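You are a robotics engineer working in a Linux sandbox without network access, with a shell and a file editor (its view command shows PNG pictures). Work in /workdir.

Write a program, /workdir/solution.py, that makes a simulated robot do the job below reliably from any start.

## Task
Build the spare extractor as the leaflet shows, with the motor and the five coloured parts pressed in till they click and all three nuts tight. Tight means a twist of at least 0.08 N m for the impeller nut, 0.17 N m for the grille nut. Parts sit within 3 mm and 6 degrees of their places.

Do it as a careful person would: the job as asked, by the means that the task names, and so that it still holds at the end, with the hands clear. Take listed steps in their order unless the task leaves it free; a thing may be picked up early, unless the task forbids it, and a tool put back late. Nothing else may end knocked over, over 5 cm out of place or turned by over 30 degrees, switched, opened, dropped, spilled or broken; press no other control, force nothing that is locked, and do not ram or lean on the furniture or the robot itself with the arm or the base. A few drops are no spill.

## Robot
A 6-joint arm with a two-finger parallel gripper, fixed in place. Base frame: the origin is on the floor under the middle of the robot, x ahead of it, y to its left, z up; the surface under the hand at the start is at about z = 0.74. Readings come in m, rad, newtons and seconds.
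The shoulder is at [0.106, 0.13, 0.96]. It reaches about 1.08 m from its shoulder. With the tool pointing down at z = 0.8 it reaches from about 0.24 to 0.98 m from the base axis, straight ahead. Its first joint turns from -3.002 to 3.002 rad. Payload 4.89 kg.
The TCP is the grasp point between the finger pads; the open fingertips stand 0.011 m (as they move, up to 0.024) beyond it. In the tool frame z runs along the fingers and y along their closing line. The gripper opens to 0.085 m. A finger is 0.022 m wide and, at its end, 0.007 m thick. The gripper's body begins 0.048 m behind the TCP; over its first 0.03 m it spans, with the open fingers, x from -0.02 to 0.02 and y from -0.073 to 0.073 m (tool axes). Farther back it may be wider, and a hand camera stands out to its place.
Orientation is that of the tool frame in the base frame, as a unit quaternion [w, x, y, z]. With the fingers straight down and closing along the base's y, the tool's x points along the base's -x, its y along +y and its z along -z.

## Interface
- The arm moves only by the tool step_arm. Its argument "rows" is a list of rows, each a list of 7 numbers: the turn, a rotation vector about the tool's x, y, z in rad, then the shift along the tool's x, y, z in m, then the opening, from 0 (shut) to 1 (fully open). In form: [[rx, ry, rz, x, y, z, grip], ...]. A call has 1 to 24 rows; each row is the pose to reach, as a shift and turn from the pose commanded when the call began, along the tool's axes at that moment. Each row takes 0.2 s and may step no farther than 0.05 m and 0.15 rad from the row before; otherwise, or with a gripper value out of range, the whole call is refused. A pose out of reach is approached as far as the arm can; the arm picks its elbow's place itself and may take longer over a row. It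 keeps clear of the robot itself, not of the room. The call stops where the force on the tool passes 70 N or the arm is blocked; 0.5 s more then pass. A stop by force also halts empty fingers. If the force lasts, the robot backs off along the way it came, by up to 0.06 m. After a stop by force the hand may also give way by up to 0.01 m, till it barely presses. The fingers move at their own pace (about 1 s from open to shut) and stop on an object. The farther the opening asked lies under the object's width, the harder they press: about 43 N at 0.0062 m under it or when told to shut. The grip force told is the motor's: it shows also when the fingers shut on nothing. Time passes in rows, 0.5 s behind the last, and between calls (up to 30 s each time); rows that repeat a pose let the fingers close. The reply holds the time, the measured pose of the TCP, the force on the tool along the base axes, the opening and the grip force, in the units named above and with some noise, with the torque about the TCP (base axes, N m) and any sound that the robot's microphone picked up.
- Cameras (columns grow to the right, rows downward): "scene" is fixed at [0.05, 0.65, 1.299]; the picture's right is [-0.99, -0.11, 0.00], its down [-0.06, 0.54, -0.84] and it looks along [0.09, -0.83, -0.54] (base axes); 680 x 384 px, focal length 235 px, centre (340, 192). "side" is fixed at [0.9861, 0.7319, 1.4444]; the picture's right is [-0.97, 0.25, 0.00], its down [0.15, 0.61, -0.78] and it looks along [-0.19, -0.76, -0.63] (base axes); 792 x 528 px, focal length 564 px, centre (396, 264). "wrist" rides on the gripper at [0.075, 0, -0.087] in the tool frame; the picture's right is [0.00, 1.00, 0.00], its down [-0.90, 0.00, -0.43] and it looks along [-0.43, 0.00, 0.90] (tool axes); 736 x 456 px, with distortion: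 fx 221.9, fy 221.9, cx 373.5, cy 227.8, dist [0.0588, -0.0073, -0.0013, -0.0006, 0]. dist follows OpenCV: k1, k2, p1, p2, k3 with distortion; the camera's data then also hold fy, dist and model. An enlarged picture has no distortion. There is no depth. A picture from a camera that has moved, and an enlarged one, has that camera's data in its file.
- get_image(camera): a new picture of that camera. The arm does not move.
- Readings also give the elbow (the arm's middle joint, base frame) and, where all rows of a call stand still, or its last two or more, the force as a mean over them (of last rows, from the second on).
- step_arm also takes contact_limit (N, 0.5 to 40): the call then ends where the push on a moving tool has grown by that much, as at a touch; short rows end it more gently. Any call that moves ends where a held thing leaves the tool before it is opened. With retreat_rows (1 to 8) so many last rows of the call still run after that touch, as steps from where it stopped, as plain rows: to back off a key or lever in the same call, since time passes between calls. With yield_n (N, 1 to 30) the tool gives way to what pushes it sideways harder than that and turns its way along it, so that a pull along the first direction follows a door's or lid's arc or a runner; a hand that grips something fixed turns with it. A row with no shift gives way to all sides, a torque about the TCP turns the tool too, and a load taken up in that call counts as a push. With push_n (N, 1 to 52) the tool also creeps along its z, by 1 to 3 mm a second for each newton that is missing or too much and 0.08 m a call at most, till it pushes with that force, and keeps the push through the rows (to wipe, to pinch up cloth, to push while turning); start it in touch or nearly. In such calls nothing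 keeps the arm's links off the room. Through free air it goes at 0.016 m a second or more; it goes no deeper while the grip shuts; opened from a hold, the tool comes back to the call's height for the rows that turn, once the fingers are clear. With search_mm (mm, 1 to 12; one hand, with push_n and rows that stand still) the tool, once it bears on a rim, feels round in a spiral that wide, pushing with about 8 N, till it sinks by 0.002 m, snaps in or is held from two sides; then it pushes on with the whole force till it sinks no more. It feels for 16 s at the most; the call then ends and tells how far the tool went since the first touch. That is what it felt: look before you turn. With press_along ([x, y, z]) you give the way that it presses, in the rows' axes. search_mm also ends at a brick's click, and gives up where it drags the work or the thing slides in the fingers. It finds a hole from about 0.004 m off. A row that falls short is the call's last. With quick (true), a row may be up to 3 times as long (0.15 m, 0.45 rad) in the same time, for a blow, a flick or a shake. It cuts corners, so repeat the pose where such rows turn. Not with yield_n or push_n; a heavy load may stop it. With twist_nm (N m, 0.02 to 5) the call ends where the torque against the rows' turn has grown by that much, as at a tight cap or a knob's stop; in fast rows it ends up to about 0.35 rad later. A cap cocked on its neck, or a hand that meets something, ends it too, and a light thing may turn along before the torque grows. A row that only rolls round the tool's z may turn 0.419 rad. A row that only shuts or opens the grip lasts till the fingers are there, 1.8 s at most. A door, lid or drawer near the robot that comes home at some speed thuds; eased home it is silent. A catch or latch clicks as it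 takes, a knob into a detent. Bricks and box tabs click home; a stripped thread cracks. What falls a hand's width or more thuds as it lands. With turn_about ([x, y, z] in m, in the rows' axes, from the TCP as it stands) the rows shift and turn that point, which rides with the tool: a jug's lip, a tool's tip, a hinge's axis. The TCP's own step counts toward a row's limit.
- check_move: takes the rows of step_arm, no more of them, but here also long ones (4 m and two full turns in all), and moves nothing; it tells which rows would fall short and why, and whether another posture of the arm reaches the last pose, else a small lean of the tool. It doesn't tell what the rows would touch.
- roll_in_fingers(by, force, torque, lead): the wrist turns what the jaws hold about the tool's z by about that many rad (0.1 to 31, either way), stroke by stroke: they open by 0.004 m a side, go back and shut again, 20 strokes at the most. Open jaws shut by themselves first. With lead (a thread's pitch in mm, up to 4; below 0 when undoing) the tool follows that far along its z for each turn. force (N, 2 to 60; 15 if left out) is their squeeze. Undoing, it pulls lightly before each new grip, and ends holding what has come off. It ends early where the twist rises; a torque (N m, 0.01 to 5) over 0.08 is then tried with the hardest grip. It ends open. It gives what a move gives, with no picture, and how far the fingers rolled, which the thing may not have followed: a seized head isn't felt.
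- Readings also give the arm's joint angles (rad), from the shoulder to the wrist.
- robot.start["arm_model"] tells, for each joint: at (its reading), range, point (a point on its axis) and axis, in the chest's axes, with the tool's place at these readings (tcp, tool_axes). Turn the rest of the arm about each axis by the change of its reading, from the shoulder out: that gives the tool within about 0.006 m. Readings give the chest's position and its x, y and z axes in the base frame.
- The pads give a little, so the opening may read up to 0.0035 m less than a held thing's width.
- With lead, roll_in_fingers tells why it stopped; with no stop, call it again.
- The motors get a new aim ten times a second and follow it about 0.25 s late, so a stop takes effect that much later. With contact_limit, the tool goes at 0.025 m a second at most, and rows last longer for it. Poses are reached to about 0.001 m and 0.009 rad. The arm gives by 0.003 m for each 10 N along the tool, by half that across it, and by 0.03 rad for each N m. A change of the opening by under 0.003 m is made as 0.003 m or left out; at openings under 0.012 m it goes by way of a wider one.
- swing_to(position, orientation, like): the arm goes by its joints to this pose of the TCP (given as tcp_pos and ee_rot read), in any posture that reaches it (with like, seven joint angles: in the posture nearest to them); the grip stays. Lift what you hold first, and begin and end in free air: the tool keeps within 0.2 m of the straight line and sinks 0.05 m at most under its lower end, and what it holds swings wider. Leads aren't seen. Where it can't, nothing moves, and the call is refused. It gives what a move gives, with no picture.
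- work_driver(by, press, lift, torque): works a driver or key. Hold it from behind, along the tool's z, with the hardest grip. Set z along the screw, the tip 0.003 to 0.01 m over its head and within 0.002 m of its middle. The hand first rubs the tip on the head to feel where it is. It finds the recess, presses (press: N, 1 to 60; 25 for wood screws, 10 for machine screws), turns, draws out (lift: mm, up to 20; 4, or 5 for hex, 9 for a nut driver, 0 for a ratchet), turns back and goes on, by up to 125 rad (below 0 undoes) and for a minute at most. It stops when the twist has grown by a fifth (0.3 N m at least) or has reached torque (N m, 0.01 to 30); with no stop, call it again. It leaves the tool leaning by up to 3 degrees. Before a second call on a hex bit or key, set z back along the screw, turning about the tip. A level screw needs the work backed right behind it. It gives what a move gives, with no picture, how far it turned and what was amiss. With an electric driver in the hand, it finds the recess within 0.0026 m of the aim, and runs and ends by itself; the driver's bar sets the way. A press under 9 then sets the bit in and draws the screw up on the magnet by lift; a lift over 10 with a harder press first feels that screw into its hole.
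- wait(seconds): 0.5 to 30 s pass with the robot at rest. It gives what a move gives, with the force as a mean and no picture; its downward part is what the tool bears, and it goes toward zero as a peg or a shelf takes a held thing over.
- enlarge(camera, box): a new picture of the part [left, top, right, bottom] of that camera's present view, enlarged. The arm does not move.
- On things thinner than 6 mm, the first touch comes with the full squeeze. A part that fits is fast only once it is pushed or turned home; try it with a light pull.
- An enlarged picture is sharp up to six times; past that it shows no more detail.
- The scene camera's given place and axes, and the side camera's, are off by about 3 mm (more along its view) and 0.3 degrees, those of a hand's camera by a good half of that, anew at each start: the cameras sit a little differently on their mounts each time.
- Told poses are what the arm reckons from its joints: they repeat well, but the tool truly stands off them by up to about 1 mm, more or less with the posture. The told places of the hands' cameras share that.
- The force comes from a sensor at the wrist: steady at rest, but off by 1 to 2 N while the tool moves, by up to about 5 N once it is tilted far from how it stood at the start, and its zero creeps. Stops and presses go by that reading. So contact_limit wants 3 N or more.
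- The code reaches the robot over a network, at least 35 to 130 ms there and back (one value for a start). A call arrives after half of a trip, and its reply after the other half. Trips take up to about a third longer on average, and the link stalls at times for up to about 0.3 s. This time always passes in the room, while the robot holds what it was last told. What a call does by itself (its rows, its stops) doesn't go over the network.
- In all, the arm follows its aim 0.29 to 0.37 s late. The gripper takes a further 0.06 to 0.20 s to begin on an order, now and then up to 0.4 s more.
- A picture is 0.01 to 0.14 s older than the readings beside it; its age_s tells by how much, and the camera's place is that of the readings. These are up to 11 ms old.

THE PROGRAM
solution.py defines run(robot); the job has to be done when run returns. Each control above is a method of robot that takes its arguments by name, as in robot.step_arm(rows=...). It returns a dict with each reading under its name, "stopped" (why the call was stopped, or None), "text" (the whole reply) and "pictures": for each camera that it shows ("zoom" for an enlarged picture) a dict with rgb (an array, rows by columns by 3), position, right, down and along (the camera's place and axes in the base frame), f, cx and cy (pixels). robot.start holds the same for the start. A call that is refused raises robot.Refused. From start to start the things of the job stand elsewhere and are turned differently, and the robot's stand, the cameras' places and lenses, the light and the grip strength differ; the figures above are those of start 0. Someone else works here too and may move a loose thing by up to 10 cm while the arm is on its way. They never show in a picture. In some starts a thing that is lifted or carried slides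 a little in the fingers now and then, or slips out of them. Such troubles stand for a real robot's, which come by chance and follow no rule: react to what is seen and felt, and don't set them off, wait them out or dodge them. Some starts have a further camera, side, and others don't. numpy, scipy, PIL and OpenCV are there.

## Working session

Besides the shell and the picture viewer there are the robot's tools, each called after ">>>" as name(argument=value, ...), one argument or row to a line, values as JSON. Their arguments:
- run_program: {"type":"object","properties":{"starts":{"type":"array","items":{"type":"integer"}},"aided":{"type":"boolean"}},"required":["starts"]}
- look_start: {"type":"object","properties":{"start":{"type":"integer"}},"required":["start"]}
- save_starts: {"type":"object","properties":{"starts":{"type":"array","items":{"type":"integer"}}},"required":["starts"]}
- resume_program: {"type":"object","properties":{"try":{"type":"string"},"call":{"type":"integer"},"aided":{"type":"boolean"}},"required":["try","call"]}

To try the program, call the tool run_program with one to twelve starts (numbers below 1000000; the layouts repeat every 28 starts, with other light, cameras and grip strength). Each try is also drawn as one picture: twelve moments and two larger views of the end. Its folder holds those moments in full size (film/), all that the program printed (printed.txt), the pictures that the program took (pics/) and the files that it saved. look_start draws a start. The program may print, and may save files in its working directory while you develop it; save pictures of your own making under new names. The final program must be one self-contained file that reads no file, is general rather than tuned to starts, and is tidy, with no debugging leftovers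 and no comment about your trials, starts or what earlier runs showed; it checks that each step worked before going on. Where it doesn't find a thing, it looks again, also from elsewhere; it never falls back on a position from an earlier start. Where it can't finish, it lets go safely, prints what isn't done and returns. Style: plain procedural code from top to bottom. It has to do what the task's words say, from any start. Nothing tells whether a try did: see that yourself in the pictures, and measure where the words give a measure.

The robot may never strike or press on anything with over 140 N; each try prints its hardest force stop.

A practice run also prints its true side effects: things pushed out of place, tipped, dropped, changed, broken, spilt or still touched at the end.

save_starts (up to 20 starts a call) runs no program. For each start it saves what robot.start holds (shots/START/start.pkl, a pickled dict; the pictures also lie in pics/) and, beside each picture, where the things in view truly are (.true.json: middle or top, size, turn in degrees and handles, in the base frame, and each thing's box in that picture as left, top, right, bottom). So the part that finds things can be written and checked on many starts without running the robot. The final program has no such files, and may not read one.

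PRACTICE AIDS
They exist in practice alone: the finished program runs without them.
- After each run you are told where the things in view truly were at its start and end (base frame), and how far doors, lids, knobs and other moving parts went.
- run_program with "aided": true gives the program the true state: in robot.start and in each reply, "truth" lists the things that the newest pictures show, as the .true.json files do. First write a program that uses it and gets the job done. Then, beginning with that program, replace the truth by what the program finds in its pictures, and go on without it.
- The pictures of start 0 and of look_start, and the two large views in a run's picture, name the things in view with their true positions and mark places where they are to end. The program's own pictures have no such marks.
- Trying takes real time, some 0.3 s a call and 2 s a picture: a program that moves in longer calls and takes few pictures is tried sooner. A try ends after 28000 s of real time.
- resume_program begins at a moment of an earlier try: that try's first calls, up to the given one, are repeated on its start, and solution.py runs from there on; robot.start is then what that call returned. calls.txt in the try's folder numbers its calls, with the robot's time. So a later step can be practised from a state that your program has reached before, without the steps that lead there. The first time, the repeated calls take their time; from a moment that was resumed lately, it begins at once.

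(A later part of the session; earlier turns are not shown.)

```bash
cd /workdir; cat src/d_housing.py src/e_bench.py src/f_parts.py
```

```text
# ---------------------------------------------------------------- the housing

def loop(points):
    """Points of a closed curve with the directions along it."""
    return points, unit(np.roll(points, -1, 0) - np.roll(points, 1, 0))


def rectangle(half_x, half_y, z, count, x=0.0, y=0.0, inset=3.0):
    """Points on the sides of a rectangle, anticlockwise from above, with the directions along them."""
    points, tangents = [], []
    for quarter in range(4):
        out, along = heading(quarter * math.pi / 2), heading((quarter + 1) * math.pi / 2)
        depth, length = (half_x, half_y) if quarter % 2 == 0 else (half_y, half_x)
        points.append([x, y, z] + out * depth + np.outer(np.linspace(inset - length, length - inset, count), along))
        tangents.append(np.tile(along, (count, 1)))
    return np.vstack(points), np.vstack(tangents)


def housing_outline(pic, pose):
    """Where the dark sockets and the bench meet the white plate in this picture; dark lies on the left."""
    eye = apply(invert(pose), pic.pose[:3, 3])
    curves = []
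    for x, y, half_x, half_y, wall in SOCKETS:
        for grow, sense, inset in ((wall, 1, 2.5), (0, -1, 5.0)):
            if half_y is None:
                points, tangents = loop(circle(half_x + grow, 0, 20, x, y))
            else:
                points, tangents = rectangle(half_x + grow, half_y + grow, 0, 7, x, y, inset)
            turned_away = np.sum(np.cross(sense * tangents, Z) * (eye - points), 1) < 0
            curves.append((points + np.outer(turned_away, Z * SOCKET_HEIGHT), sense * tangents))
    points, tangents = rectangle(PLATE_HALF, PLATE_HALF, 0, 18)
    return tuple(np.vstack(v) for v in zip(*curves, (points, -tangents)))


def housing_solids():
    rows = [solid(-PLATE_HEIGHT, -3.5, 22, 104, x=side * 82) for side in (-1, 1)]
    rows += [solid(0, 47, 5, x=side * STUD_X) for side in (-1, 1)]
    rows += [solid(-6, 0, PLATE_HALF, PLATE_HALF, bore=47), solid(-45, 0, 51, bore=47),
             solid(0, 7, 55.5, bore=52.5), solid(-42, -13, 47)]
    return rows + [solid(0, SOCKET_HEIGHT, a + wall, b and b + wall, x, y) for x, y, a, b, wall in SOCKETS]


def band_pass(image):
    """Keeps detail of the sockets' size, at half the resolution."""
    return (cv2.GaussianBlur(image, (0, 0), 1.7) - cv2.GaussianBlur(image, (0, 0), 7))[::2, ::2].copy()


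def housing_template(yaw, step):
    """Lightness of the housing on the bench, seen from above."""
    line = np.arange(-150, 151, step)
    x, y = np.meshgrid(line, line)
    x, y = x * math.cos(yaw) + y * math.sin(yaw), y * math.cos(yaw) - x * math.sin(yaw)
    image = np.zeros(x.shape, np.float32)
    image[(abs(x) < PLATE_HALF) & (abs(y) < PLATE_HALF)] = 0.55
    image[np.hypot(x, y) < 47] = 0.05
    for cx, cy, a, b, wall in SOCKETS:
        image[(abs(x - cx) < a + wall) & (abs(y - cy) < (b or a) + wall)] = -0.4
    return band_pass(image)[8:-8, 8:-8]


def housing_guesses(pics, step=3.0):
    """The likeliest poses of the housing in these pictures, best first."""
    yaws = np.arange(0, 360, 7.5) * DEG
    templates = [housing_template(yaw, step) for yaw in yaws]
    guesses = []
    for pic in pics:
        points, pixels, rgb = plan_view(pic, shift([*S.base[:2], S.bench + PLATE_HEIGHT]), 1110, step)
        image = band_pass(lightness(rgb))
        scores = np.array([cv2.matchTemplate(image, template, cv2.TM_CCOEFF_NORMED) for template in templates])
        edge, size = len(templates[0]) // 2, scores.shape[1]
        points, pixels = (v[::2, ::2][edge:edge + size, edge:edge + size] for v in (points, pixels))
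        radius = np.linalg.norm((points - S.base)[..., :2], axis=-1)
        best = np.where(in_picture(pic, pixels, 10) & (radius > 300) & (radius < 1000), scores.max(0), -1)
        for _ in range(3):
            at = np.unravel_index(best.argmax(), best.shape)
            guesses.append((best[at], shift(points[at]) @ turn(Z * yaws[scores[:, at[0], at[1]].argmax()])))
            best[np.linalg.norm(points - points[at], axis=-1) < 150] = -1
    distinct = []
    for score, pose in sorted(guesses, key=lambda guess: -guess[0]):
        if all(gap_between(pose, other)[0] > 100 for other in distinct):
            distinct.append(pose)
    return distinct


def fit_housing(pics, pose, reaches, spread=(20, 20, 2, 0, 0, 0.1), calibrate=False, more=()):
    screens = pack([*more, *((part.pose, part.solids) for part in S.parts if part.found and part is not S.held)])
    return fit_outline(pics, housing_outline, "dark", pose, spread, reaches, screens, calibrate=calibrate)


def find_housing():
    """Finds the housing roughly; returns the overview that showed it."""
    pics = [picture_from(data, name == "wrist") for name, data in S.robot.start["pictures"].items()]
    tried = []
    travel(arm_frames(raised(S.tool, S.bench + 400))[-1], OPEN)
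    for _ in range(5):
        guesses = [pose for pose in housing_guesses(pics) if all(gap_between(pose, old)[0] > 100 for old in tried)]
        tried += guesses[:1]
        out = (tried[-1][:3, 3] - S.base) * [1, 1, 0]
        go_and_view(S.base * [1, 1, 0] + unit(out) * min(600, np.linalg.norm(out)) + Z * S.bench, 500)
        pic = wide_picture()
        guess = housing_guesses([pic])[0]
        fits = [fit_housing([pic], guess @ turn(Z * angle), (10, 5, 3)) for angle in (0, math.pi)]
        best = max(fits, key=lambda fit: fit.support)
        if best.support > 0.45 and best.share > 0.4:
            S.housing = best.pose
            return pic
        pics = [pic, picture_from(note(S.robot.get_image(camera="scene"))["pictures"]["scene"], False)]
    raise Trouble("the housing was not found")


def feel_plate():
    """The height of the plate's top, felt with the fingertips between the sockets."""
    solids, yaw = obstacles(), rotation_of(S.housing)[2]
    for place, spin in itertools.product(((31, -72, 0), (-30, -76, 0), (10, 76, 0)), (math.pi, 0)):
        tool = shift(apply(S.housing, place) + Z * fingertip(0)) @ pointing_down(yaw + spin)
        if min(room_at(shift(Z * lift) @ tool, 0, solids) for lift in (6, 40)) > 3:
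            travel(shift(Z * 40) @ tool, 0)
            follow(straight(shift(Z * 7) @ tool))
            felt = touch_down(shift(Z * -7) @ tool)
            height = S.tool[2, 3] - fingertip(0)
            follow(straight(shift(Z * 40) @ tool))
            if felt and abs(height - S.housing[2, 3]) < 5:
                return height
    raise Trouble("the plate could not be felt")


def measure_housing():
    """Fits the housing, and the hand camera's mount with it, to pictures from all round and a touch."""
    middle = S.housing[:3, 3]
    out = unit((middle - S.base) * [1, 1, 0])
    side = np.cross(Z, out)
    pics = []
    for spin, distance, direction in ((-160, 250, -Z + 0.2 * out), (-85, 170, -Z), (0, 190, -Z + 0.9 * out),
                                      (0, 165, -Z), (70, 190, -Z + 0.3 * out - 0.6 * side), (160, 170, -Z)):
        if go_and_view(middle, distance, directions=[unit(direction)], spins=(spin - 8, spin, spin + 8)):
            pics.append(close_picture(middle, 105))
    S.housing = fit_housing(pics, S.housing, (6, 4, 2)).pose
    S.housing[2, 3] = feel_plate()
    fit = fit_housing(pics, S.housing, (4, 2.5, 1.5, 1), (20, 20, 0, 0, 0, 0.1), calibrate=True)
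    if len(pics) < 3 or fit.support < 0.5:
        raise Trouble("the housing could not be measured")
    S.housing, S.bench = fit.pose, fit.pose[2, 3] - PLATE_HEIGHT


# ---------------------------------------------------------------- the bench and the leaflet

def flat_view(pic, centre, height, half, step):
    """A picture laid flat at a height over the bench; seen tells where neither the hand nor the housing is."""
    origin = shift([centre[0], centre[1], S.bench + height] - S.housing[:3, 3]) @ S.housing
    points, pixels, rgb = plan_view(pic, origin, half, step)
    free = np.ones(pic.rgb.shape[:2], np.uint8)
    hand = hand_spheres(pic.width)
    centres = apply(pic.tool, hand[:, :3])
    for pixel, depth, radius in zip(project(pic, centres), apply(invert(pic.pose), centres)[:, 2], hand[:, 3]):
        if depth > 25:
            cv2.circle(free, pixel.astype(int).tolist(), int((1.35 * radius + 1) * pic.focal[0] / depth), 0, -1)
    eye = pic.pose[:3, 3]
    steep = unit(eye - points)[..., 2] > 0.42
    seen = (in_picture(pic, pixels, 2) & (sample(free, pixels) > 0) & steep).astype(np.uint8)
    view = SimpleNamespace(points=points, rgb=rgb, seen=seen, origin=origin, half=half, step=step, eye=eye)
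    cover(view, S.housing, housing_solids(), 4)
    return view


def cover(view, pose, solids, margin):
    """Marks what these solids hide in a flat view as not seen."""
    eye = apply(invert(view.origin), view.eye)
    for x, y, z, half_x, half_y, half_z, radius, _ in solids:
        rim = circle(radius, 0, 16) if radius else grid((-half_x, half_x), (-half_y, half_y), [0])
        corners = apply(invert(view.origin) @ pose, np.vstack([rim + [x, y, z + dz] for dz in (-half_z, half_z)]))
        cast = eye + (corners - eye) * eye[2] / np.maximum(eye[2] - corners[:, 2:], 0.1 * eye[2])
        polygon = cv2.convexHull(np.round((cast[:, :2] + view.half) / view.step).astype(np.int32))
        cv2.fillConvexPoly(view.seen, polygon, 0)
        cv2.polylines(view.seen, [polygon], True, 0, max(1, round(2 * margin / view.step)))


def like_bench(rgb):
    return np.linalg.norm(chroma(rgb) - S.bench_chroma, axis=-1) < 0.085


def map_bench(pics):
    """Finds the bench's colour and outline, and from it the room that the hand may use."""
    views = [flat_view(pic, S.housing[:3, 3], 0, 900, 4) for pic in pics]
    local = apply(invert(S.housing), views[0].points)
    around = (abs(local[..., 0]) < 260) & (local[..., 1] > -190) & (local[..., 1] < 110)
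    S.bench_chroma = np.median(np.vstack([chroma(view.rgb[around & (view.seen > 0)]) for view in views]), 0)
    votes = sum(view.seen * (2.0 * like_bench(view.rgb) - 1) for view in views)
    top = cv2.morphologyEx((votes > 0).astype(np.uint8), cv2.MORPH_OPEN, np.ones((7, 7)))
    labels = cv2.connectedComponents(top | around.astype(np.uint8))[1]
    on_top = local[(labels == labels[around][0]) & (top > 0)]
    low, high = on_top.min(0), on_top.max(0)
    S.top = apply(S.housing, grid((low[0], high[0]), (low[1], high[1]), [0])[[0, 2, 3, 1]])[:, :2]
    outline = np.vstack([S.top, S.top - 300 * S.housing[:2, 1], circle(330, 0, 12, *S.base[:2])[:, :2]])
    S.room = cv2.convexHull(outline.astype(np.float32))[:, 0].astype(float)
    return local, np.clip(votes, -1, 1).astype(np.float32), views[0].step


def find_leaflet(local, votes, step):
    """Finds the leaflet's lower edge, with bench before it and paper behind; returns it as an obstacle."""
    x, y = np.meshgrid(*[np.arange(-280, 281, step)] * 2)
    behind = (abs(local[..., 0]) < 300) & (local[..., 1] > 100) & (local[..., 1] < 450)
    best = (0.0, None)
    for yaw in np.arange(-40, 41, 2) * DEG:
        u, v = x * math.cos(yaw) + y * math.sin(yaw), y * math.cos(yaw) - x * math.sin(yaw)
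        template = (1.0 * ((abs(u) < 240) & (v < 0) & (v > -25)) - ((abs(u) < 210) & (v > 0) & (v < 40))
                    + ((abs(u) > 220) & (abs(u) < 260) & (v > 0) & (v < 25)))
        score = np.where(behind, cv2.filter2D(votes, -1, (template / abs(template).sum()).astype(np.float32)), 0)
        at = np.unravel_index(score.argmax(), score.shape)
        if score[at] > best[0]:
            best = (score[at], S.housing @ shift(local[at]) @ turn(Z * yaw))
    if best[0] < 0.5:
        return None
    return [(best[1] @ turn(-X * 31 * DEG), [solid(0, 325, 225, 22, y=16)]), (best[1], [solid(0, 150, 225, 55, y=150)])]


def on_bench(x, y):
    return apply(S.housing, [x, y, -PLATE_HEIGHT])


def survey_room():
    """Finds the housing, the bench and the leaflet."""
    pics = [find_housing()]
    leaflet = [(S.housing, [solid(-PLATE_HEIGHT, 215, 500, 200, y=320)])]
    S.fixtures = [(S.housing, housing_solids())] + leaflet
    for places in (((300, 0), (-350, 0)), ((0, 60), (-150, 90), (150, 90))):
        pics += [wide_picture() for x, y in places if go_and_view(on_bench(x, y), 420)]
        found = find_leaflet(*map_bench(pics))
        if found:
            leaflet = found
            break
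    S.fixtures = [(S.housing, housing_solids())] + leaflet
    measure_housing()
    S.fixtures = [(S.housing, housing_solids())] + leaflet


# ---------------------------------------------------------------- the parts

def lathe(*profile):
    return np.vstack([circle(radius, z, 48) for radius, z in profile])


def block(half_x, half_y, height, edge):
    """Corners of a box with rounded edges."""
    corners = grid((edge - half_x, half_x - edge), (edge - half_y, half_y - edge), (edge, height - edge))
    return (corners[:, None] + edge * unit(grid(*[(-1, 0, 1)] * 3))).reshape(-1, 3)


def skin_of(solids, inset=0.0):
    """Points on the surface of these solids, or a little under it."""
    points = []
    for x, y, z, half_x, half_y, half_z, radius, bore in solids:
        levels = np.linspace(z - half_z + inset, z + half_z - inset, int(half_z / 6) + 2)
        if radius:
            points += [circle(max(radius - inset, (radius + bore) / 2), level, 8 + int(radius / 2), x, y) for level in levels]
        else:
            lines = [np.linspace(inset - half, half - inset, min(int(half / 7) + 2, 14)) for half in (half_x, half_y)]
            face = grid(lines[0], lines[1], levels)
            rim = (abs(face[:, 0]) > half_x - inset - 0.1) | (abs(face[:, 1]) > half_y - inset - 0.1)
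            points.append(face[rim] + [x, y, 0])
    return np.vstack(points)


def new_part(name, look, hulls, solids, handles, seats, entry, **more):
    """A part, with its origin in the middle of its foot and z upwards as it is built in.

    look names its colour; hulls are convex pieces of its outline; rims are circles (radius, z, x) on its upper
    faces and bands circles (radius, z) round its side; core are points that must show its colour, around patch.
    A handle is (point, closing axis or None across a round body, width, how far the fingertips reach below the point).
    seats are where its foot may end, in the housing's frame; entry is how far above the seat it meets the rim,
    and under the height snug it has gone in.
    rests are the other ways in which it can lie on the bench; ends says what tells its top from its foot.
    bar is the least quality of a fit that counts as the part.
    """
    skin = skin_of(solids)
    part = SimpleNamespace(name=name, look=look, hulls=hulls, solids=solids, handles=handles, seats=seats, entry=entry,
                           skin=skin, core=skin_of(solids, 2.0), middle=Z * skin[:, 2].max() / 2, rims=[], bands=[],
                           rests=[], round=True, ends=None, clicks=False, torque=None, bar=0.45, snug=2.0,
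                           pose=None, found=False, evidence=0.0, grain=np.inf, seat=None, in_hand=None, done=False)
    part.radius, part.patch = np.linalg.norm(skin - part.middle, axis=1).max(), part.middle
    vars(part).update(more)
    return part


def box_part(name, look, socket):
    x, y, half_x, half_y = *socket[:2], socket[2] - 0.6, socket[3] - 0.6
    handles = [(Z * z, axis, 2 * half, 7) for axis, half in ((Y, half_y), (X, half_x)) for z in (7, 13.5, 20, 23)]
    return new_part(name, look, [block(half_x - 0.1, half_y - 0.1, 26.8, 1.3) + 0.1 * Z], [solid(0, 27, half_x, half_y)],
                    handles + [(13.5 * Z, Z, 27, 7)], [(x, y, 0)], SOCKET_HEIGHT,
                    rests=[X, Y], round=False, ends="label", clicks=True, snug=6.8)


def can_part(name, look, socket):
    r = socket[2] - 0.6
    handles = [(Z * z, None, 2 * r, 7) for z in (7, 13.5, 20, 23)] + [(13.5 * Z, Z, 27, 7)]
    return new_part(name, look, [lathe((r - 1.5, 0), (r, 1.5), (r, 25), (r - 2, 27))], [solid(0, 27, r)],
                    handles, [(*socket[:2], 0)], SOCKET_HEIGHT, rests=[X], ends="chamfer", clicks=True, snug=6.8)


def nut_part(name, look, r, face, height, seats, entry, torque):
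    """A knurled nut; a metal one mirrors the bench in its side, so that only its face shows."""
    sides = dict(patch=Z * height) if look == "metal" else dict(rests=[X])
    hulls = [] if look == "metal" else [lathe((r - 0.45, 3.5), (r - 0.45, height - 0.7))]
    return new_part(name, look, hulls, [solid(0, height, r)], [(Z * 8, None, 2 * r, 5.5)], seats, entry, torque=torque,
                    rims=[(face, height, 0), (2.9, height, 0)], core=circle(r - 4.5, height - 1, 12), bar=0.5,
                    snug=min(entry - 1.5, 9), **sides)


def parts_in_order():
    """The loose parts, in the leaflet's order."""
    motor = new_part("motor", "metal",
                     [lathe((18, 0), (19.85, 2), (19.85, 42.7), (19, 43.7)), lathe((2.6, 46), (2.6, 71), (2.2, 80))],
                     [solid(0, 44, 20), solid(44, 80, 3)],
                     [(Z * z, None, 40, 9) for z in (12, 22, 28, 38)] + [(Z * 22, Z, 44, -7.5)],
                     [(0, 0, -39)], 26, bands=[(19.85, 12.2), (19.85, 31.9)], rims=[(19, 44, 0), (6.2, 45, 0)],
                     patch=22 * Z, rests=[X], clicks=True, bar=0.3, snug=3.5)
    ring = new_part("inlet ring", "grey", [lathe((51.7, 0), (51.7, 27.6))], [solid(0, 28, 52, bore=49)],
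                    [(50.5 * heading(a) + 22 * Z, heading(a), 4.5, 8) for a in np.arange(0, 360, 30) * DEG],
                    [(0, 0, 0)], 7, rims=[(51.5, 28, 0), (48.3, 28, 0)])
    impeller = new_part("impeller", "teal", [], [solid(0, 24.5, 18), solid(1, 12.5, 43)],
                        [(Z * 21, None, 36, 6)], [(0, 0, 7)], 34, rims=[(18, 24, 0), (3.3, 25, 0)],
                        core=circle(12, 24, 12))
    grille = new_part("grille", "white", [block(95, 95, 33, 0.5)], [solid(0, 33, 95, 95), solid(33, 53, 24)],
                      [(Z * 44, None, 48, 9)], [(0, 0, 0)], 18, round=False,
                      rims=[(3.5, 33, -STUD_X), (3.5, 33, STUD_X)])
    studs = [(-STUD_X, 0, 33), (STUD_X, 0, 33)]
    return [box_part("terminal block", "orange", SOCKETS[0]), box_part("humidity sensor", "green", SOCKETS[1]),
            box_part("timer", "blue", SOCKETS[2]), can_part("pilot lamp", "red", SOCKETS[3]),
            can_part("capacitor", "yellow", SOCKETS[4]), motor, ring, impeller,
            nut_part("impeller nut", "black", 13, 12.25, 13, [(0, 0, 32)], 9, 0.13), grille,
            nut_part("first grille nut", "metal", 12, 11, 14, studs, 14, 0.24),
            nut_part("second grille nut", "metal", 12, 11, 14, studs, 14, 0.24)]


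def resting(part, rotation, place):
    """The pose of a part that rests on the bench, turned so, with its middle over this place."""
    pose = rotation.copy()
    pose[:3, 3] = 0
    lowest = min(apply(pose, np.vstack([*part.hulls, part.skin]))[:, 2])
    middle = apply(pose, part.middle)
    pose[:3, 3] = [place[0] - middle[0], place[1] - middle[1], S.bench - lowest]
    return pose


def middle_of(part):
    return apply(part.pose, part.middle)


def end_for_end(part, pose):
    return pose @ turn_about(part.middle, X * math.pi)
```

```bash
cd /workdir; cat src/g_see.py src/h_plan.py
```

```text
# ---------------------------------------------------------------- seeing the parts

def ramp(value, zero, one):
    return np.clip((value - zero) / (one - zero), 0, 1)


def resembles(pic, rgb, look):
    """How much these colours of a picture look like a part's, from 0 to 1."""
    tint = chroma(rgb) - S.bench_chroma
    strength = np.linalg.norm(tint, axis=-1)
    if look in TINTS:
        wanted = np.array(TINTS[look])
        return ramp(strength / np.linalg.norm(wanted), 0.4, 0.6) * ramp(unit(tint) @ unit(wanted), 0.95, 0.978)
    coarse = pic.rgb[::8, ::8]
    bench = coarse[like_bench(coarse)]
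    light = lightness(rgb) - np.median(lightness(bench if len(bench) > 20 else coarse))
    pale = ramp(strength, 0.45, 0.35)
    plain = pale * ramp(tint @ [0.72, -0.69], 0.04, 0.09)
    return {"white": plain * ramp(light, 0.0, 0.2),
            "grey": plain * ramp(light, 0.55, 0.35),
            "black": plain * ramp(light, -0.1, -0.35),
            "metal": np.maximum(plain, pale * ramp(abs(light), 0.4, 0.7))}[look]


def silhouette(pic, pose, hull, spacing):
    """Points along the outline of a convex body, anticlockwise as seen, with the directions along it."""
    local = apply(invert(pic.pose) @ pose, hull)
    flat = local[:, :2] / np.maximum(local[:, 2:], 1)
    corners = hull[cv2.convexHull(flat.astype(np.float32), clockwise=True, returnPoints=False)[:, 0]]
    sides = np.roll(corners, -1, 0) - corners
    sight = unit(corners - apply(invert(pose), pic.pose[:3, 3]))
    ends = np.cumsum(np.linalg.norm(np.cross(sides, sight), axis=1))
    along = np.arange(spacing / 2, ends[-1], spacing)
    index = np.searchsorted(ends, along)
    rest = (ends[index] - along) / np.diff(ends, prepend=0)[index]
    return corners[index] + (1 - rest[:, None]) * sides[index], unit(sides[index])


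def part_outline(part, pic, pose):
    """The edges of a part that face the camera."""
    eye = apply(invert(pose), pic.pose[:3, 3])
    spacing = max(part.radius / 22, 0.8 * np.linalg.norm(eye) / pic.focal[0])
    curves = [silhouette(pic, pose, hull, spacing) for hull in part.hulls]
    for radius, z, x in part.rims:
        points, tangents = loop(circle(radius, z, int(np.clip(6 * radius / spacing, 16, 60)), x))
        curves.append((points, tangents) if eye[2] > z else (points[:0], tangents[:0]))
    for radius, z in part.bands:
        points, tangents = loop(circle(radius, z, 60))
        facing = np.sum(unit(points * [1, 1, 0]) * unit(eye - points), 1) > 0.3
        curves.append((points[facing], tangents[facing]))
    points, tangents = (np.vstack(v) for v in zip(*curves))
    if len(part.solids) > 1 and len(points):
        clear = unscreened(eye, points, pack([(np.eye(4), part.solids)]), -1.0)
        points, tangents = points[clear], tangents[clear]
    return points, tangents


def likeness(part, pic, points, screens):
    """How much these points have a part's colour in a picture, and what share of them is in sight."""
    pixels = project(pic, points)
    seen = in_picture(pic, pixels, 2) & in_sight(pic, points, screens)
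    if not seen.any():
        return 0.0, 0.0
    return resembles(pic, sample(pic.rgb, pixels[None, seen])[0], part.look).mean(), seen.mean()


def surroundings(part, pic, pose):
    """Points of the bench that show just outside a part."""
    eye = pic.pose[:3, 3]
    points, tangents = silhouette(pic, pose, part.skin, part.radius / 6)
    sight = unit(apply(pose, points) - eye)
    outward = unit(np.cross(sight, tangents @ pose[:3, :3].T))
    sight = apply(pose, points) + outward * (2 + 1.5 * grain_of(pic, pose[:3, 3])) - eye
    return eye + sight * (S.bench - eye[2]) / np.minimum(sight[:, 2:], -1)


def grain_of(pic, point):
    """The size of a pixel at this point."""
    return np.linalg.norm(point - pic.pose[:3, 3]) / pic.focal[0]


def fit_part(part, pic, pose, reaches, screens, spread=(10, 10, 0, 0, 0, 0.4), axes=None):
    tint = TINTS.get(part.look) if part.hulls else None
    fit = fit_outline([pic], lambda p, at: part_outline(part, p, at), tint, pose, spread, reaches, screens, axes)
    fit.likeness, fit.seen = likeness(part, pic, apply(fit.pose, part.core), screens)
    fit.outside = likeness(part, pic, surroundings(part, pic, fit.pose), screens)[0]
    fit.quality = fit.support * fit.likeness * (1 - 0.7 * fit.outside)
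    return fit


def best_fit(part, pic, place, screens):
    """The way of resting that fits a picture best, for a part whose middle shows in front of this place."""
    eye, scale = pic.pose[:3, 3], float(np.clip(part.radius / 6, 3, 10)) if part.hulls else 3.5
    yaws = np.arange(0, 360 if part.bands else 180, 22.5 if part.round else 15) * DEG
    ways = [[turn(Z * yaw) @ turn(axis * math.pi / 2) for yaw in yaws] for axis in [0 * Z] + part.rests]
    if part.round:
        ways[0] = [shift(offset) for offset in (0 * Z, *circle(part.radius / 4, 0, 6))]
    best = []
    for starts in ways:
        fits = []
        for start in starts:
            pose = resting(part, start, place)
            patch = apply(pose, part.patch)
            pose = shift(eye + (place - eye) * (patch[2] - eye[2]) / (place[2] - eye[2]) - patch + start[:3, 3]) @ pose
            fits.append(fit_part(part, pic, pose, (2 * scale, scale), screens))
        best += sorted(fits, key=lambda fit: -fit.quality)[:4]
    fits = [fit_part(part, pic, fit.pose, (scale, 2, 1), screens) for fit in best]
    return max(fits, key=lambda fit: fit.quality * min(1, fit.seen + 0.5))


def candidates(part, pic, view):
    """Places in a flat view where a patch of the part's colour and size lies, best first."""
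    outer = part.radius + 4
    line = np.arange(-(outer + 10) // view.step, (outer + 10) // view.step + 1) * view.step
    radius = np.hypot(*np.meshgrid(line - line.mean(), line - line.mean()))
    _, _, _, half_x, half_y, _, body, bore = max(part.solids, key=lambda row: row[3] + row[6])
    inner = (radius < (body or min(half_x, half_y)) + 1) & (radius >= bore - 3)
    around = (radius > outer) & (radius < outer + 10) | (radius < bore - 18)
    seen = view.seen.astype(np.float32)
    match = resembles(pic, view.rgb, part.look).astype(np.float32) * seen
    means = []
    for kernel in (inner, around):
        kernel = (kernel / kernel.sum()).astype(np.float32)
        share = cv2.filter2D(seen, -1, kernel)
        means.append(cv2.filter2D(match, -1, kernel) / np.maximum(share, 0.6))
    score = means[0] - 0.7 * means[1]
    places = []
    while len(places) < 3 and score.max() > 0.25:
        places.append(view.points[np.unravel_index(score.argmax(), score.shape)])
        score[np.linalg.norm(view.points - places[-1], axis=-1) < 1.5 * outer] = 0
    return places


def found_solids(*ignored):
    return obstacles(*ignored, *(part for part in S.parts if not part.found))


def accept(part, pic, fit):
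    """Takes a fit as the part's pose; what is known of its ends is kept if it has hardly moved."""
    pose = fit.pose
    if part.ends and part.pose is not None:
        pose = max((pose, end_for_end(part, pose)), key=lambda option: option[:3, 2] @ part.pose[:3, 2])
        if pose[:3, 2] @ part.pose[:3, 2] < 0.9 or np.linalg.norm(apply(pose, part.middle) - middle_of(part)) > 8:
            part.evidence = 0.0
    part.pose, part.found, part.grain = pose, True, grain_of(pic, pose[:3, 3])


def lettering(part, pic, pose, screens):
    """1 if a box shows its white lettering on top, -1 if that end is plain, 0 if it can't be seen well."""
    half_x, half_y = part.solids[0][3:5]
    points = apply(pose, grid(np.arange(3 - half_x, half_x - 2.9, 0.4), np.arange(3 - half_y, half_y - 2.9, 0.4), [27]))
    pixels = project(pic, points)
    seen = in_picture(pic, pixels) & in_sight(pic, points, screens)
    if seen.mean() < 0.5 or unit(pic.pose[:3, 3] - points[0]) @ pose[:3, 2] < 0.4:
        return 0
    tint = (chroma(sample(pic.rgb, pixels[None, seen])[0]) - S.bench_chroma - [0.12, -0.12]) @ unit(np.array(TINTS[part.look]))
    palest = np.percentile(tint, 3) / np.median(tint)
    TRACE("letter", part.name, round(palest, 2), round(seen.mean(), 2))
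    return 1 if palest < 0.55 else -1 if palest > 0.7 and seen.mean() > 0.8 else 0


def weigh_ends(part, pic):
    """Adds what a close picture tells about which end is the top, and turns the pose over if need be."""
    screens, poses = found_solids(part), (part.pose, end_for_end(part, part.pose))
    if part.ends == "label":
        part.evidence += 1.5 * (lettering(part, pic, poses[0], screens) - lettering(part, pic, poses[1], screens))
    elif part.ends == "chamfer" and abs(part.pose[2, 2]) < 0.5:
        as_is, turned = (fit_part(part, pic, pose, (1, 0.6), screens).misfit for pose in poses)
        TRACE("chamfer", part.name, round(as_is), round(turned), round(pic.pose[:3, 2] @ part.pose[:3, 2], 2))
        part.evidence += np.clip((turned - as_is) / 25, -1.5, 1.5)
    if part.evidence < 0:
        part.pose, part.evidence = poses[1], -part.evidence
    part.evidence = min(part.evidence, 1.4)


def identify(part, place):
    """Takes an enlarged picture of a place and takes what lies there for this part, if it is that."""
    pic = close_picture(place, 1.4 * part.radius + 8)
    screens = found_solids(part)
    fit = best_fit(part, pic, place, screens)
    rivals = [other for other in S.parts if part.torque and other.torque and other.look != part.look]
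    bar = max([part.bar] + [best_fit(other, pic, place, screens).quality for other in rivals[:1]])
    TRACE("identify", part.name, part, pic, fit, bar)
    part.found = fit.quality > bar and fit.seen > 0.4
    if part.found:
        accept(part, pic, fit)
        weigh_ends(part, pic)
    return part.found


def take_stock():
    """Checks the loose parts that the hand camera shows now, and looks for those that are missing."""
    pic = wide_picture()
    loose = [part for part in S.parts if part.seat is None and part is not S.held]
    for part in loose:
        if part.found and grain_of(pic, middle_of(part)) < 1.6:
            fit = fit_part(part, pic, part.pose, (4, 2), found_solids(part))
            moved = np.linalg.norm(apply(fit.pose, part.middle) - middle_of(part))
            if fit.seen > 0.7 and (fit.quality < 0.65 * part.bar or moved > 4):
                part.found = fit.likeness > 0.5 and identify(part, apply(fit.pose, part.patch))
    missing = sorted((part for part in loose if not part.found), key=lambda part: (part.look not in TINTS, -part.radius))
    if not missing:
        return
    eye = pic.pose[:3, 3]
    view = flat_view(pic, eye, 12, 2 * round(eye[2] - S.bench), 2)
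    view.seen &= inside(S.top, view.points) > 5
    for pose, solids in S.fixtures + [(part.pose, part.solids) for part in S.parts if part.found]:
        cover(view, pose, solids, 2)
    for part in missing:
        screens = found_solids()
        fits = [best_fit(part, pic, place, screens) for place in candidates(part, pic, view) if grain_of(pic, place) < 2.2]
        for fit in sorted(fits, key=lambda fit: -fit.quality * fit.seen)[:2]:
            if fit.quality > 0.7 * part.bar and fit.seen > 0.4 and identify(part, apply(fit.pose, part.patch)):
                cover(view, part.pose, part.solids, 2)
                break


def search(wanted):
    """Looks over the bench, from above and then from the side, till these parts are found."""
    views = [(middle_of(part), 260, -Z) for part in wanted if part.pose is not None]
    views += [(on_bench(x, y), 290, -Z) for x, y in ((-330, -60), (-40, -150), (300, -60))]
    for x, y in ((0, 130), (130, 0), (0, -120), (-130, 0)):
        views.append((on_bench(x, y), 190, unit(S.housing[:3, :3] @ [-x, -y, -700])))
    views += [(on_bench(x, y), 290, -Z) for x, y in ((400, 130), (520, -100), (-520, -100), (-380, 150))]
    for x, y in ((0, -70), (40, 85), (-40, 85), (0, -20)):
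        views.append((on_bench(x, y), 230, unit(S.housing[:3, :3] @ [-x, -2 * y, -1.5 * abs(y)])))
    for target, distance, direction in views:
        if all(part.found for part in wanted):
            break
        if go_and_view(target, distance, directions=[direction]):
            take_stock()
    return all(part.found for part in wanted)


def inspect(part):
    """Measures from nearby where a part lies, and which of its ends is the top."""
    for _ in range(4):
        if not part.found and not search([part]):
            raise Trouble(f"the {part.name} was not found")
        place = apply(part.pose, part.patch)
        go_and_view(place, 135 + part.radius)
        take_stock()
        near = part.found and np.linalg.norm(apply(part.pose, part.patch) - place) < 30
        if near and identify(part, apply(part.pose, part.patch)):
            break
    else:
        raise Trouble(f"the {part.name} could not be measured")
    axis = part.pose[:3, 2]
    if abs(axis[2]) > 0.7:
        views = [[-Z]] if part.ends == "label" else []
    elif part.ends == "label":
        views = [[unit(axis - Z), unit(-axis - Z)], [unit(axis - 0.8 * Z)], [unit(-axis - 0.8 * Z)]]
    else:
        views = [[unit(side * np.cross(axis, Z) - 1.5 * Z)] for side in (1, -1)]
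    for directions in views:
        if part.ends and part.evidence < 1 and go_and_view(middle_of(part), 150, directions=directions, slack=22):
            identify(part, middle_of(part))


# ---------------------------------------------------------------- planning how to move a part

def grasps(part, pose, tilts):
    """Tool poses and widths by which a part can be held, the handiest first."""
    options = []
    for point, axis, width, dip in part.handles:
        centre = apply(pose, point)
        if axis is not None:
            closings = [pose[:3, :3] @ axis]
        elif abs(pose[2, 2]) > 0.7:
            closings = [heading(angle) for angle in np.arange(0, 180, 15) * DEG]
        else:
            closings = [np.cross(pose[:3, 2], Z)]
        for closing, sense, tilt in itertools.product([c for c in closings if abs(c[2]) < 0.3], (1, -1),
                                                      {*tilts, *(-t for t in tilts)}):
            y = sense * unit(closing * [1, 1, 0])
            z = apply(turn(y * tilt * DEG), -Z)
            x = np.cross(y, z)
            if pose[2, 2] < -0.7 and tilt:
                tip = centre + unit(z * [1, 1, 0]) * (min(part.skin.max(0)) - 2.5) - 11 * np.sign(x[2]) * x
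            else:
                tip = centre + 11 * np.clip(2 * x[2], -1, 1) * x
                tip[2] = max(S.bench + 2, centre[2] - dip) + 11 * abs(x[2])
            tool = frame(x, y, z, tip - fingertip(width) * z)
            joints = joints_for(tool)
            if joints is not None:
                askew = np.linalg.norm(point - part.patch) + 25 * max(0, -x[2]) + 3 * max(0, -dip)
                options.append((abs(tilt) + askew + 0.1 * width + 2 * abs(joints[5]), tool, width))
    return [option[1:] for option in sorted(options, key=lambda option: option[0])]


def way_out(tool, width, solids, margin, load=None):
    """A free straight shift from a pose to one that is well clear of everything; None if there is none."""
    if load is not None:
        margin = min(margin, clearances(joints_for(tool), width, solids, load)[0] - 0.2)
    inward = math.atan2(*(S.base - tool[:3, 3])[1::-1])
    slanted = [unit(Z + lean * heading(inward + a * DEG)) for lean in (0.45, 1.2, 2.5) for a in (0, 45, -45, 90, -90, 135, -135, 180)]
    for direction in [Z, -tool[:3, 2], *slanted]:
        for length in range(4, 150, 4):
            room = room_at(shift(direction * length) @ tool, width, solids, load)
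            if room < max(margin, -0.5):
                break
            if room >= 15 and length * direction[2] >= 30:
                return direction * length
    return None


def station(part, pose, tool, width, gap, margin, lift=0.0):
    """How the hand comes to and leaves a part at this pose, empty and, from lift above it, loaded; or None."""
    opening, above = min(OPEN, width + 2 * gap), shift(Z * lift) @ tool
    S.patience -= 1
    if joints_for(tool) is None or joints_for(above) is None:
        return None
    others, with_part = obstacles(part), obstacles(part, more=[(pose, part.solids)])
    if (min(room_at(at, w, others) for at in (tool, above) for w in (width, opening)) < margin
            or room_at(tool, opening, with_part) < min(margin, 1)):
        return None
    empty = way_out(tool, opening, with_part, min(margin, 1))
    if empty is None:
        return None
    loaded = way_out(above, width, others, margin, apply(invert(above) @ shift(Z * lift) @ pose, part.skin))
    if loaded is None:
        return None
    return SimpleNamespace(pose=pose, tool=tool, width=width, opening=opening, empty=empty, loaded=loaded, seat=None)


def by_effort(poses, in_hand, joints):
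    """Those poses of a held part that the arm reaches, the ones nearest to a posture first."""
    options = []
    for pose in poses:
        there = joints_for(pose @ invert(in_hand))
        if there is not None:
            options.append((abs(there - joints).sum() + 1.5 * abs(there[5]), pose))
    return [pose for _, pose in sorted(options, key=lambda option: option[0])]


def seat_station(part, tool, in_hand, width):
    """Where a part that is held so can be set into the housing; None if it can't."""
    if part.clicks and min(apply(invert(in_hand), grid((-11, 11), [0], [fingertip(width)]))[:, 2]) < part.entry + 2:
        return None
    for seat in part.seats:
        if any(other.seat == seat and other.look == part.look for other in S.parts):
            continue
        yaws = np.arange(0, 360, 15 if part.round else 180) * DEG
        poses = [S.housing @ shift(seat) @ turn(Z * yaw) for yaw in yaws]
        for pose in by_effort(poses, in_hand, joints_for(tool)):
            if joints_for(shift(unit((pose[:3, 3] - S.base) * [1, 1, 0]) * 8) @ pose @ invert(in_hand)) is not None:
                stop = station(part, pose, pose @ invert(in_hand), width, 4, 1.8, part.entry + 4)
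                if stop:
                    stop.seat = seat
                    return stop
    return None


def free_spots(part, near):
    """Open places on the bench within easy reach."""
    line = np.arange(-860, 861, 20.0)
    points = grid(line, line, [0]) + [*S.base[:2], S.bench + 15]
    radius = np.linalg.norm((points - S.base)[:, :2], axis=1)
    useful = (radius > 400) & (radius < 860) & (inside(S.top, points) > 45 + 0.8 * part.radius)
    points, radius = points[useful], radius[useful]
    room = distances(points, obstacles(part)) - part.radius
    cost = (0.08 * np.linalg.norm(points - near, axis=1) + 0.3 * np.maximum(0, abs(radius - 600) - 80)
            + 0.5 * np.maximum(0, 260 - inside(S.room, points)) - np.minimum(room, 90))
    cost[room < 15] = np.inf
    spots = []
    while len(spots) < 5 and len(cost) and cost.min() < np.inf:
        spots.append(points[cost.argmin()])
        cost[np.linalg.norm(points - spots[-1], axis=1) < 60] = np.inf
    return spots


def bench_stations(part, tool, in_hand, width, spots, up):
    """Where a part that is held so can be set down with its top upwards (1), sideways (0) or downwards (-1)."""
    pose = tool @ in_hand
    for angle in (0, math.pi / 2, -math.pi / 2):
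        turned = turn(unit(tool[:3, 1] * [1, 1, 0]) * angle) @ pose
        steepest = turned[:3, np.argmax(abs(turned[2, :3]))]
        level = np.cross(steepest * np.sign(steepest[2]), Z) if up or not part.round else np.cross(turned[:3, 2], turned[:3, 2] * [1, 1, 0])
        turned = turn(unit(level) * math.asin(min(1.0, np.linalg.norm(level)))) @ turned
        there, hand = resting(part, turned, Z) @ invert(in_hand), hand_spheres(width)
        if abs(turned[2, 2] - up) > 0.1 or there[2, 2] > -0.45 or min(apply(there, hand[:, :3])[:, 2] - hand[:, 3]) < S.bench + 1.2:
            continue
        for spot in spots:
            poses = [resting(part, turn(Z * yaw) @ turned, spot) for yaw in np.arange(0, 360, 30) * DEG]
            for goal in by_effort(poses, in_hand, joints_for(tool)):
                stop = S.patience > 0 and station(part, goal, goal @ invert(in_hand), width, 7, 6)
                if stop:
                    yield stop


def plan_move(part, pose, gap, margin, relocate=False):
    """A grasp and a goal that bring a part nearer to its seat; None if there are none with this much room.

    An upright part goes to its seat, a lying one is stood up and one that is upside down is laid down.
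    With relocate the part is only carried to a place from which that can be done.
    """
    up = round(pose[2, 2])
    if relocate:
        tilts = (0, 15, 25, 32, 38, 42, 45, 48, 52, 57)
    elif up < 1:
        tilts = (45, 50)
    else:
        tilts = (0,) if part.torque else (0, 12, 20, 28)
    spots = free_spots(part, pose[:3, 3]) if relocate or up < 1 else []
    others = obstacles(part)
    for tool, width in grasps(part, pose, tilts):
        if S.patience <= 0 or room_at(tool, width + 2 * gap, others) < margin:
            continue
        in_hand = invert(tool) @ pose
        if up == 1 and not relocate:
            goals = filter(None, [seat_station(part, tool, in_hand, width)])
        else:
            goals = bench_stations(part, tool, in_hand, width, spots, up if relocate else up + 1)
        start = None
        for goal in itertools.islice(goals, 6):
            start = start or station(part, pose, tool, width, gap, margin)
            if not start:
                break
            if goal.seat or plan_move(part, goal.pose, *ROOMS[0]):
                return start, goal
    return None


def choose_move(part):
    """The roomiest way to bring a part on from where it is."""
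    for (gap, margin), relocate in itertools.product(ROOMS, (False, True)):
        S.patience = 400
        move = plan_move(part, part.pose, gap, margin, relocate)
        if move:
            return move
    raise Trouble(f"there is no room to take the {part.name}")
```

```bash
cd /workdir; cat dev/why.py dev/mkresume.py dev/tr.sh dev/ed.py dev/tilts.py dev/slides.py; ls runs; nproc
```

```text
import sys; sys.path.insert(0,'/workdir/dev'); import rp, cv2, numpy as np, pickle
np.set_printoptions(precision=2,suppress=True,linewidth=200,legacy='1.25')
rp.load(globals())
def why(goal,width,rises=(0,40,115,270)):
    solids, load = obstacles(), None if S.held is None else apply(S.held.in_hand, S.held.skin)
    lowest, target = min(S.tool[2, 3], goal[2, 3]), joints_for(goal)
    print('from',S.joints,S.tool[:3,3],'to',target,goal[:3,3])
    for rise in rises:
        lifts = [raised(pose, lowest + rise) for pose in (S.tool, goal) if pose[2, 3] < lowest + rise]
        if any(j is None for j in lifts): print(rise,'unreach',[j is None for j in lifts]); continue
        route=[S.joints,*lifts,target]
        for w in {round(S.width),round(width or S.width)}:
            ends = [(arm_frames(joints)[-1][:3, 3], min(clearances(joints, w, solids, load))) for joints in (route[0], route[-1])]
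            bad=None
            for i,(a,b) in enumerate(zip(route,route[1:])):
                for joints in joint_path(a,b,12,0.1):
                    place = arm_frames(joints)[-1][:3, 3]; needed = min([14.0] + [gap - 0.7 + 0.1 * np.linalg.norm(place - point) for point, gap in ends]); c=clearances(joints,w,solids,load)
                    if min(c)<needed and not bad: bad=(i,place.round(),np.round(c,1),round(needed,1),[round(e[1],1) for e in ends])
            print(rise,w,bad)
def state(run,name): return rp.state(globals(),run,name)
"""usage: mkresume.py RUN STATE -> builds solution.py that resumes from that saved state; prints call"""
import sys,pickle,base64,zlib,os
st=pickle.load(open(f'/workdir/runs/{sys.argv[1]}/states.pkl','rb'))
if len(sys.argv)<3: print({k:v[0] for k,v in st.items()}); sys.exit()
n,b=st[sys.argv[2]]
open('/workdir/src/y_resume.py','w').write(f'''

import pickle, base64, zlib
def run(robot):
    old = pickle.loads(zlib.decompress(base64.b64decode({base64.b64encode(zlib.compress(b))!r})))
    S.home = np.array([580., -42, 1115]); vars(S).update(old); S.robot, S.hands, S.parts = robot, {{}}, parts_in_order()
    for a, b in zip(S.parts, old["parts"]):
        a.pose, a.found, a.evidence, a.seat, a.in_hand = b.pose, b.found, b.evidence, b.seat, b.in_hand
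    note(robot.start); S.camera = wide_picture()
    first = [p.name for p in S.parts].index({sys.argv[2].rstrip("0123456789")!r})
    try:
        for part in S.parts[first:first+{int(sys.argv[3]) if len(sys.argv)>3 else 12}]: install(part)
        print("done")
    except Trouble as t: print(t)
    stand_clear()
''')
os.system('cd /workdir; ./build.sh a_base.py b_pictures.py c_space.py d_housing.py e_bench.py f_parts.py g_see.py h_plan.py i_do.py j_run.py y_resume.py '+os.environ.get('X','')+' debug.py')
print('call',n)
#!/bin/bash
# usage: tr.sh RUN REGEX
grep -E "$2" /workdir/runs/$1/trace.txt | sed -E 's/ (out|up|grain) [-0-9.]+//g; s/ +/ /g; s/\[ /[/g; s/ \]/]/g' | cut -c1-${3:-160}
def sub(f,a,b,n=1):
    f='/workdir/src/'+f if '/' not in f else f
    s=open(f).read(); assert s.count(a)>=1,(f,a); open(f,'w').write(s.replace(a,b) if n==0 else s.replace(a,b,n))
"""last true tilt and height of each part, per run"""
import sys,pickle,numpy as np
N=['terminal block','humidity sensor','timer module','pilot lamp','motor capacitor','fan motor','inlet ring','fan impeller','impeller nut','fan grille','grille nut']
for run in sys.argv[1:]:
    L=pickle.load(open(f'/workdir/runs/{run}/log.pkl','rb')); last={}
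    for n,kw,r in L:
        if r.get('pictures'):
            for t in r.get('truth',[]): last[t['name']]=t
    print(run,' '.join(f"{n.split()[-1][:4]}:{last[n]['tilt']}" for n in N if n in last and last[n]['centre'][2]>0.79))
import sys; sys.path.insert(0,'/workdir/dev'); from inhand import *
"""true middle in the tool frame at the grip's hover picture vs first in-hand picture"""
rows=[]
for run in sys.argv[1:]:
    L=pickle.load(open(f'/workdir/runs/{run}/log.pkl','rb')); T=open(f'/workdir/runs/{run}/trace.txt').read().split('\n')
    for i,l in enumerate(T):
        w=l.split()
        if len(w)>1 and w[1]=='firm':
            def parse(l):
                v=[np.array(x.split(),float) for x in re.findall(r'\[([^\]]*)\]',l)]; return v,int(l.split()[-1]),float(re.search(r'up (-?[\d.]+)',l).group(1))
            try: (e,d,r),m,up=parse(l); (e2,d2,r2),m2,_=parse(T[i+1])
            except ValueError: continue
            name=l.split('firm ')[1].split(' q ')[0]
            rows.append((run[4:],int(w[0]),name,e,d,r,m,e2,d2,r2,m2,up))
n=len(rows); print(n,'in-hand looks')
for row in rows:
    run,c,name,e,d,r,m,e2,d2,r2,m2,up=row
    chosen=m2<0.6*m-15
    if chosen or np.linalg.norm(e)>2.6: print(run,c,name[:9],'up',up,'firm err',e.round(1),m,'| loose err',e2.round(1),'d',d2.round(1),'tilt',r2[1].round(1),m2,'*'*chosen)
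003_start0
004_start0
005_start0
006_start10
007_start10
008_start10
009_start10
010_start10
011_start10
012_start10
013_start10
014_start10
015_start10
016_start1
016_start22
016_start24
016_start3
016_start4
016_start9
017_start1
017_start10
017_start16
017_start22
017_start24
017_start3
017_start4
017_start9
018_start3
018_start9
019_start1
019_start11
019_start14
019_start15
019_start20
019_start5
019_start8
019_start9
020_start10
020_start5
021_start10
021_start5
022_start5
023_start5
024_start0
024_start1
024_start2
024_start3
024_start4
024_start6
025_start3
2
```

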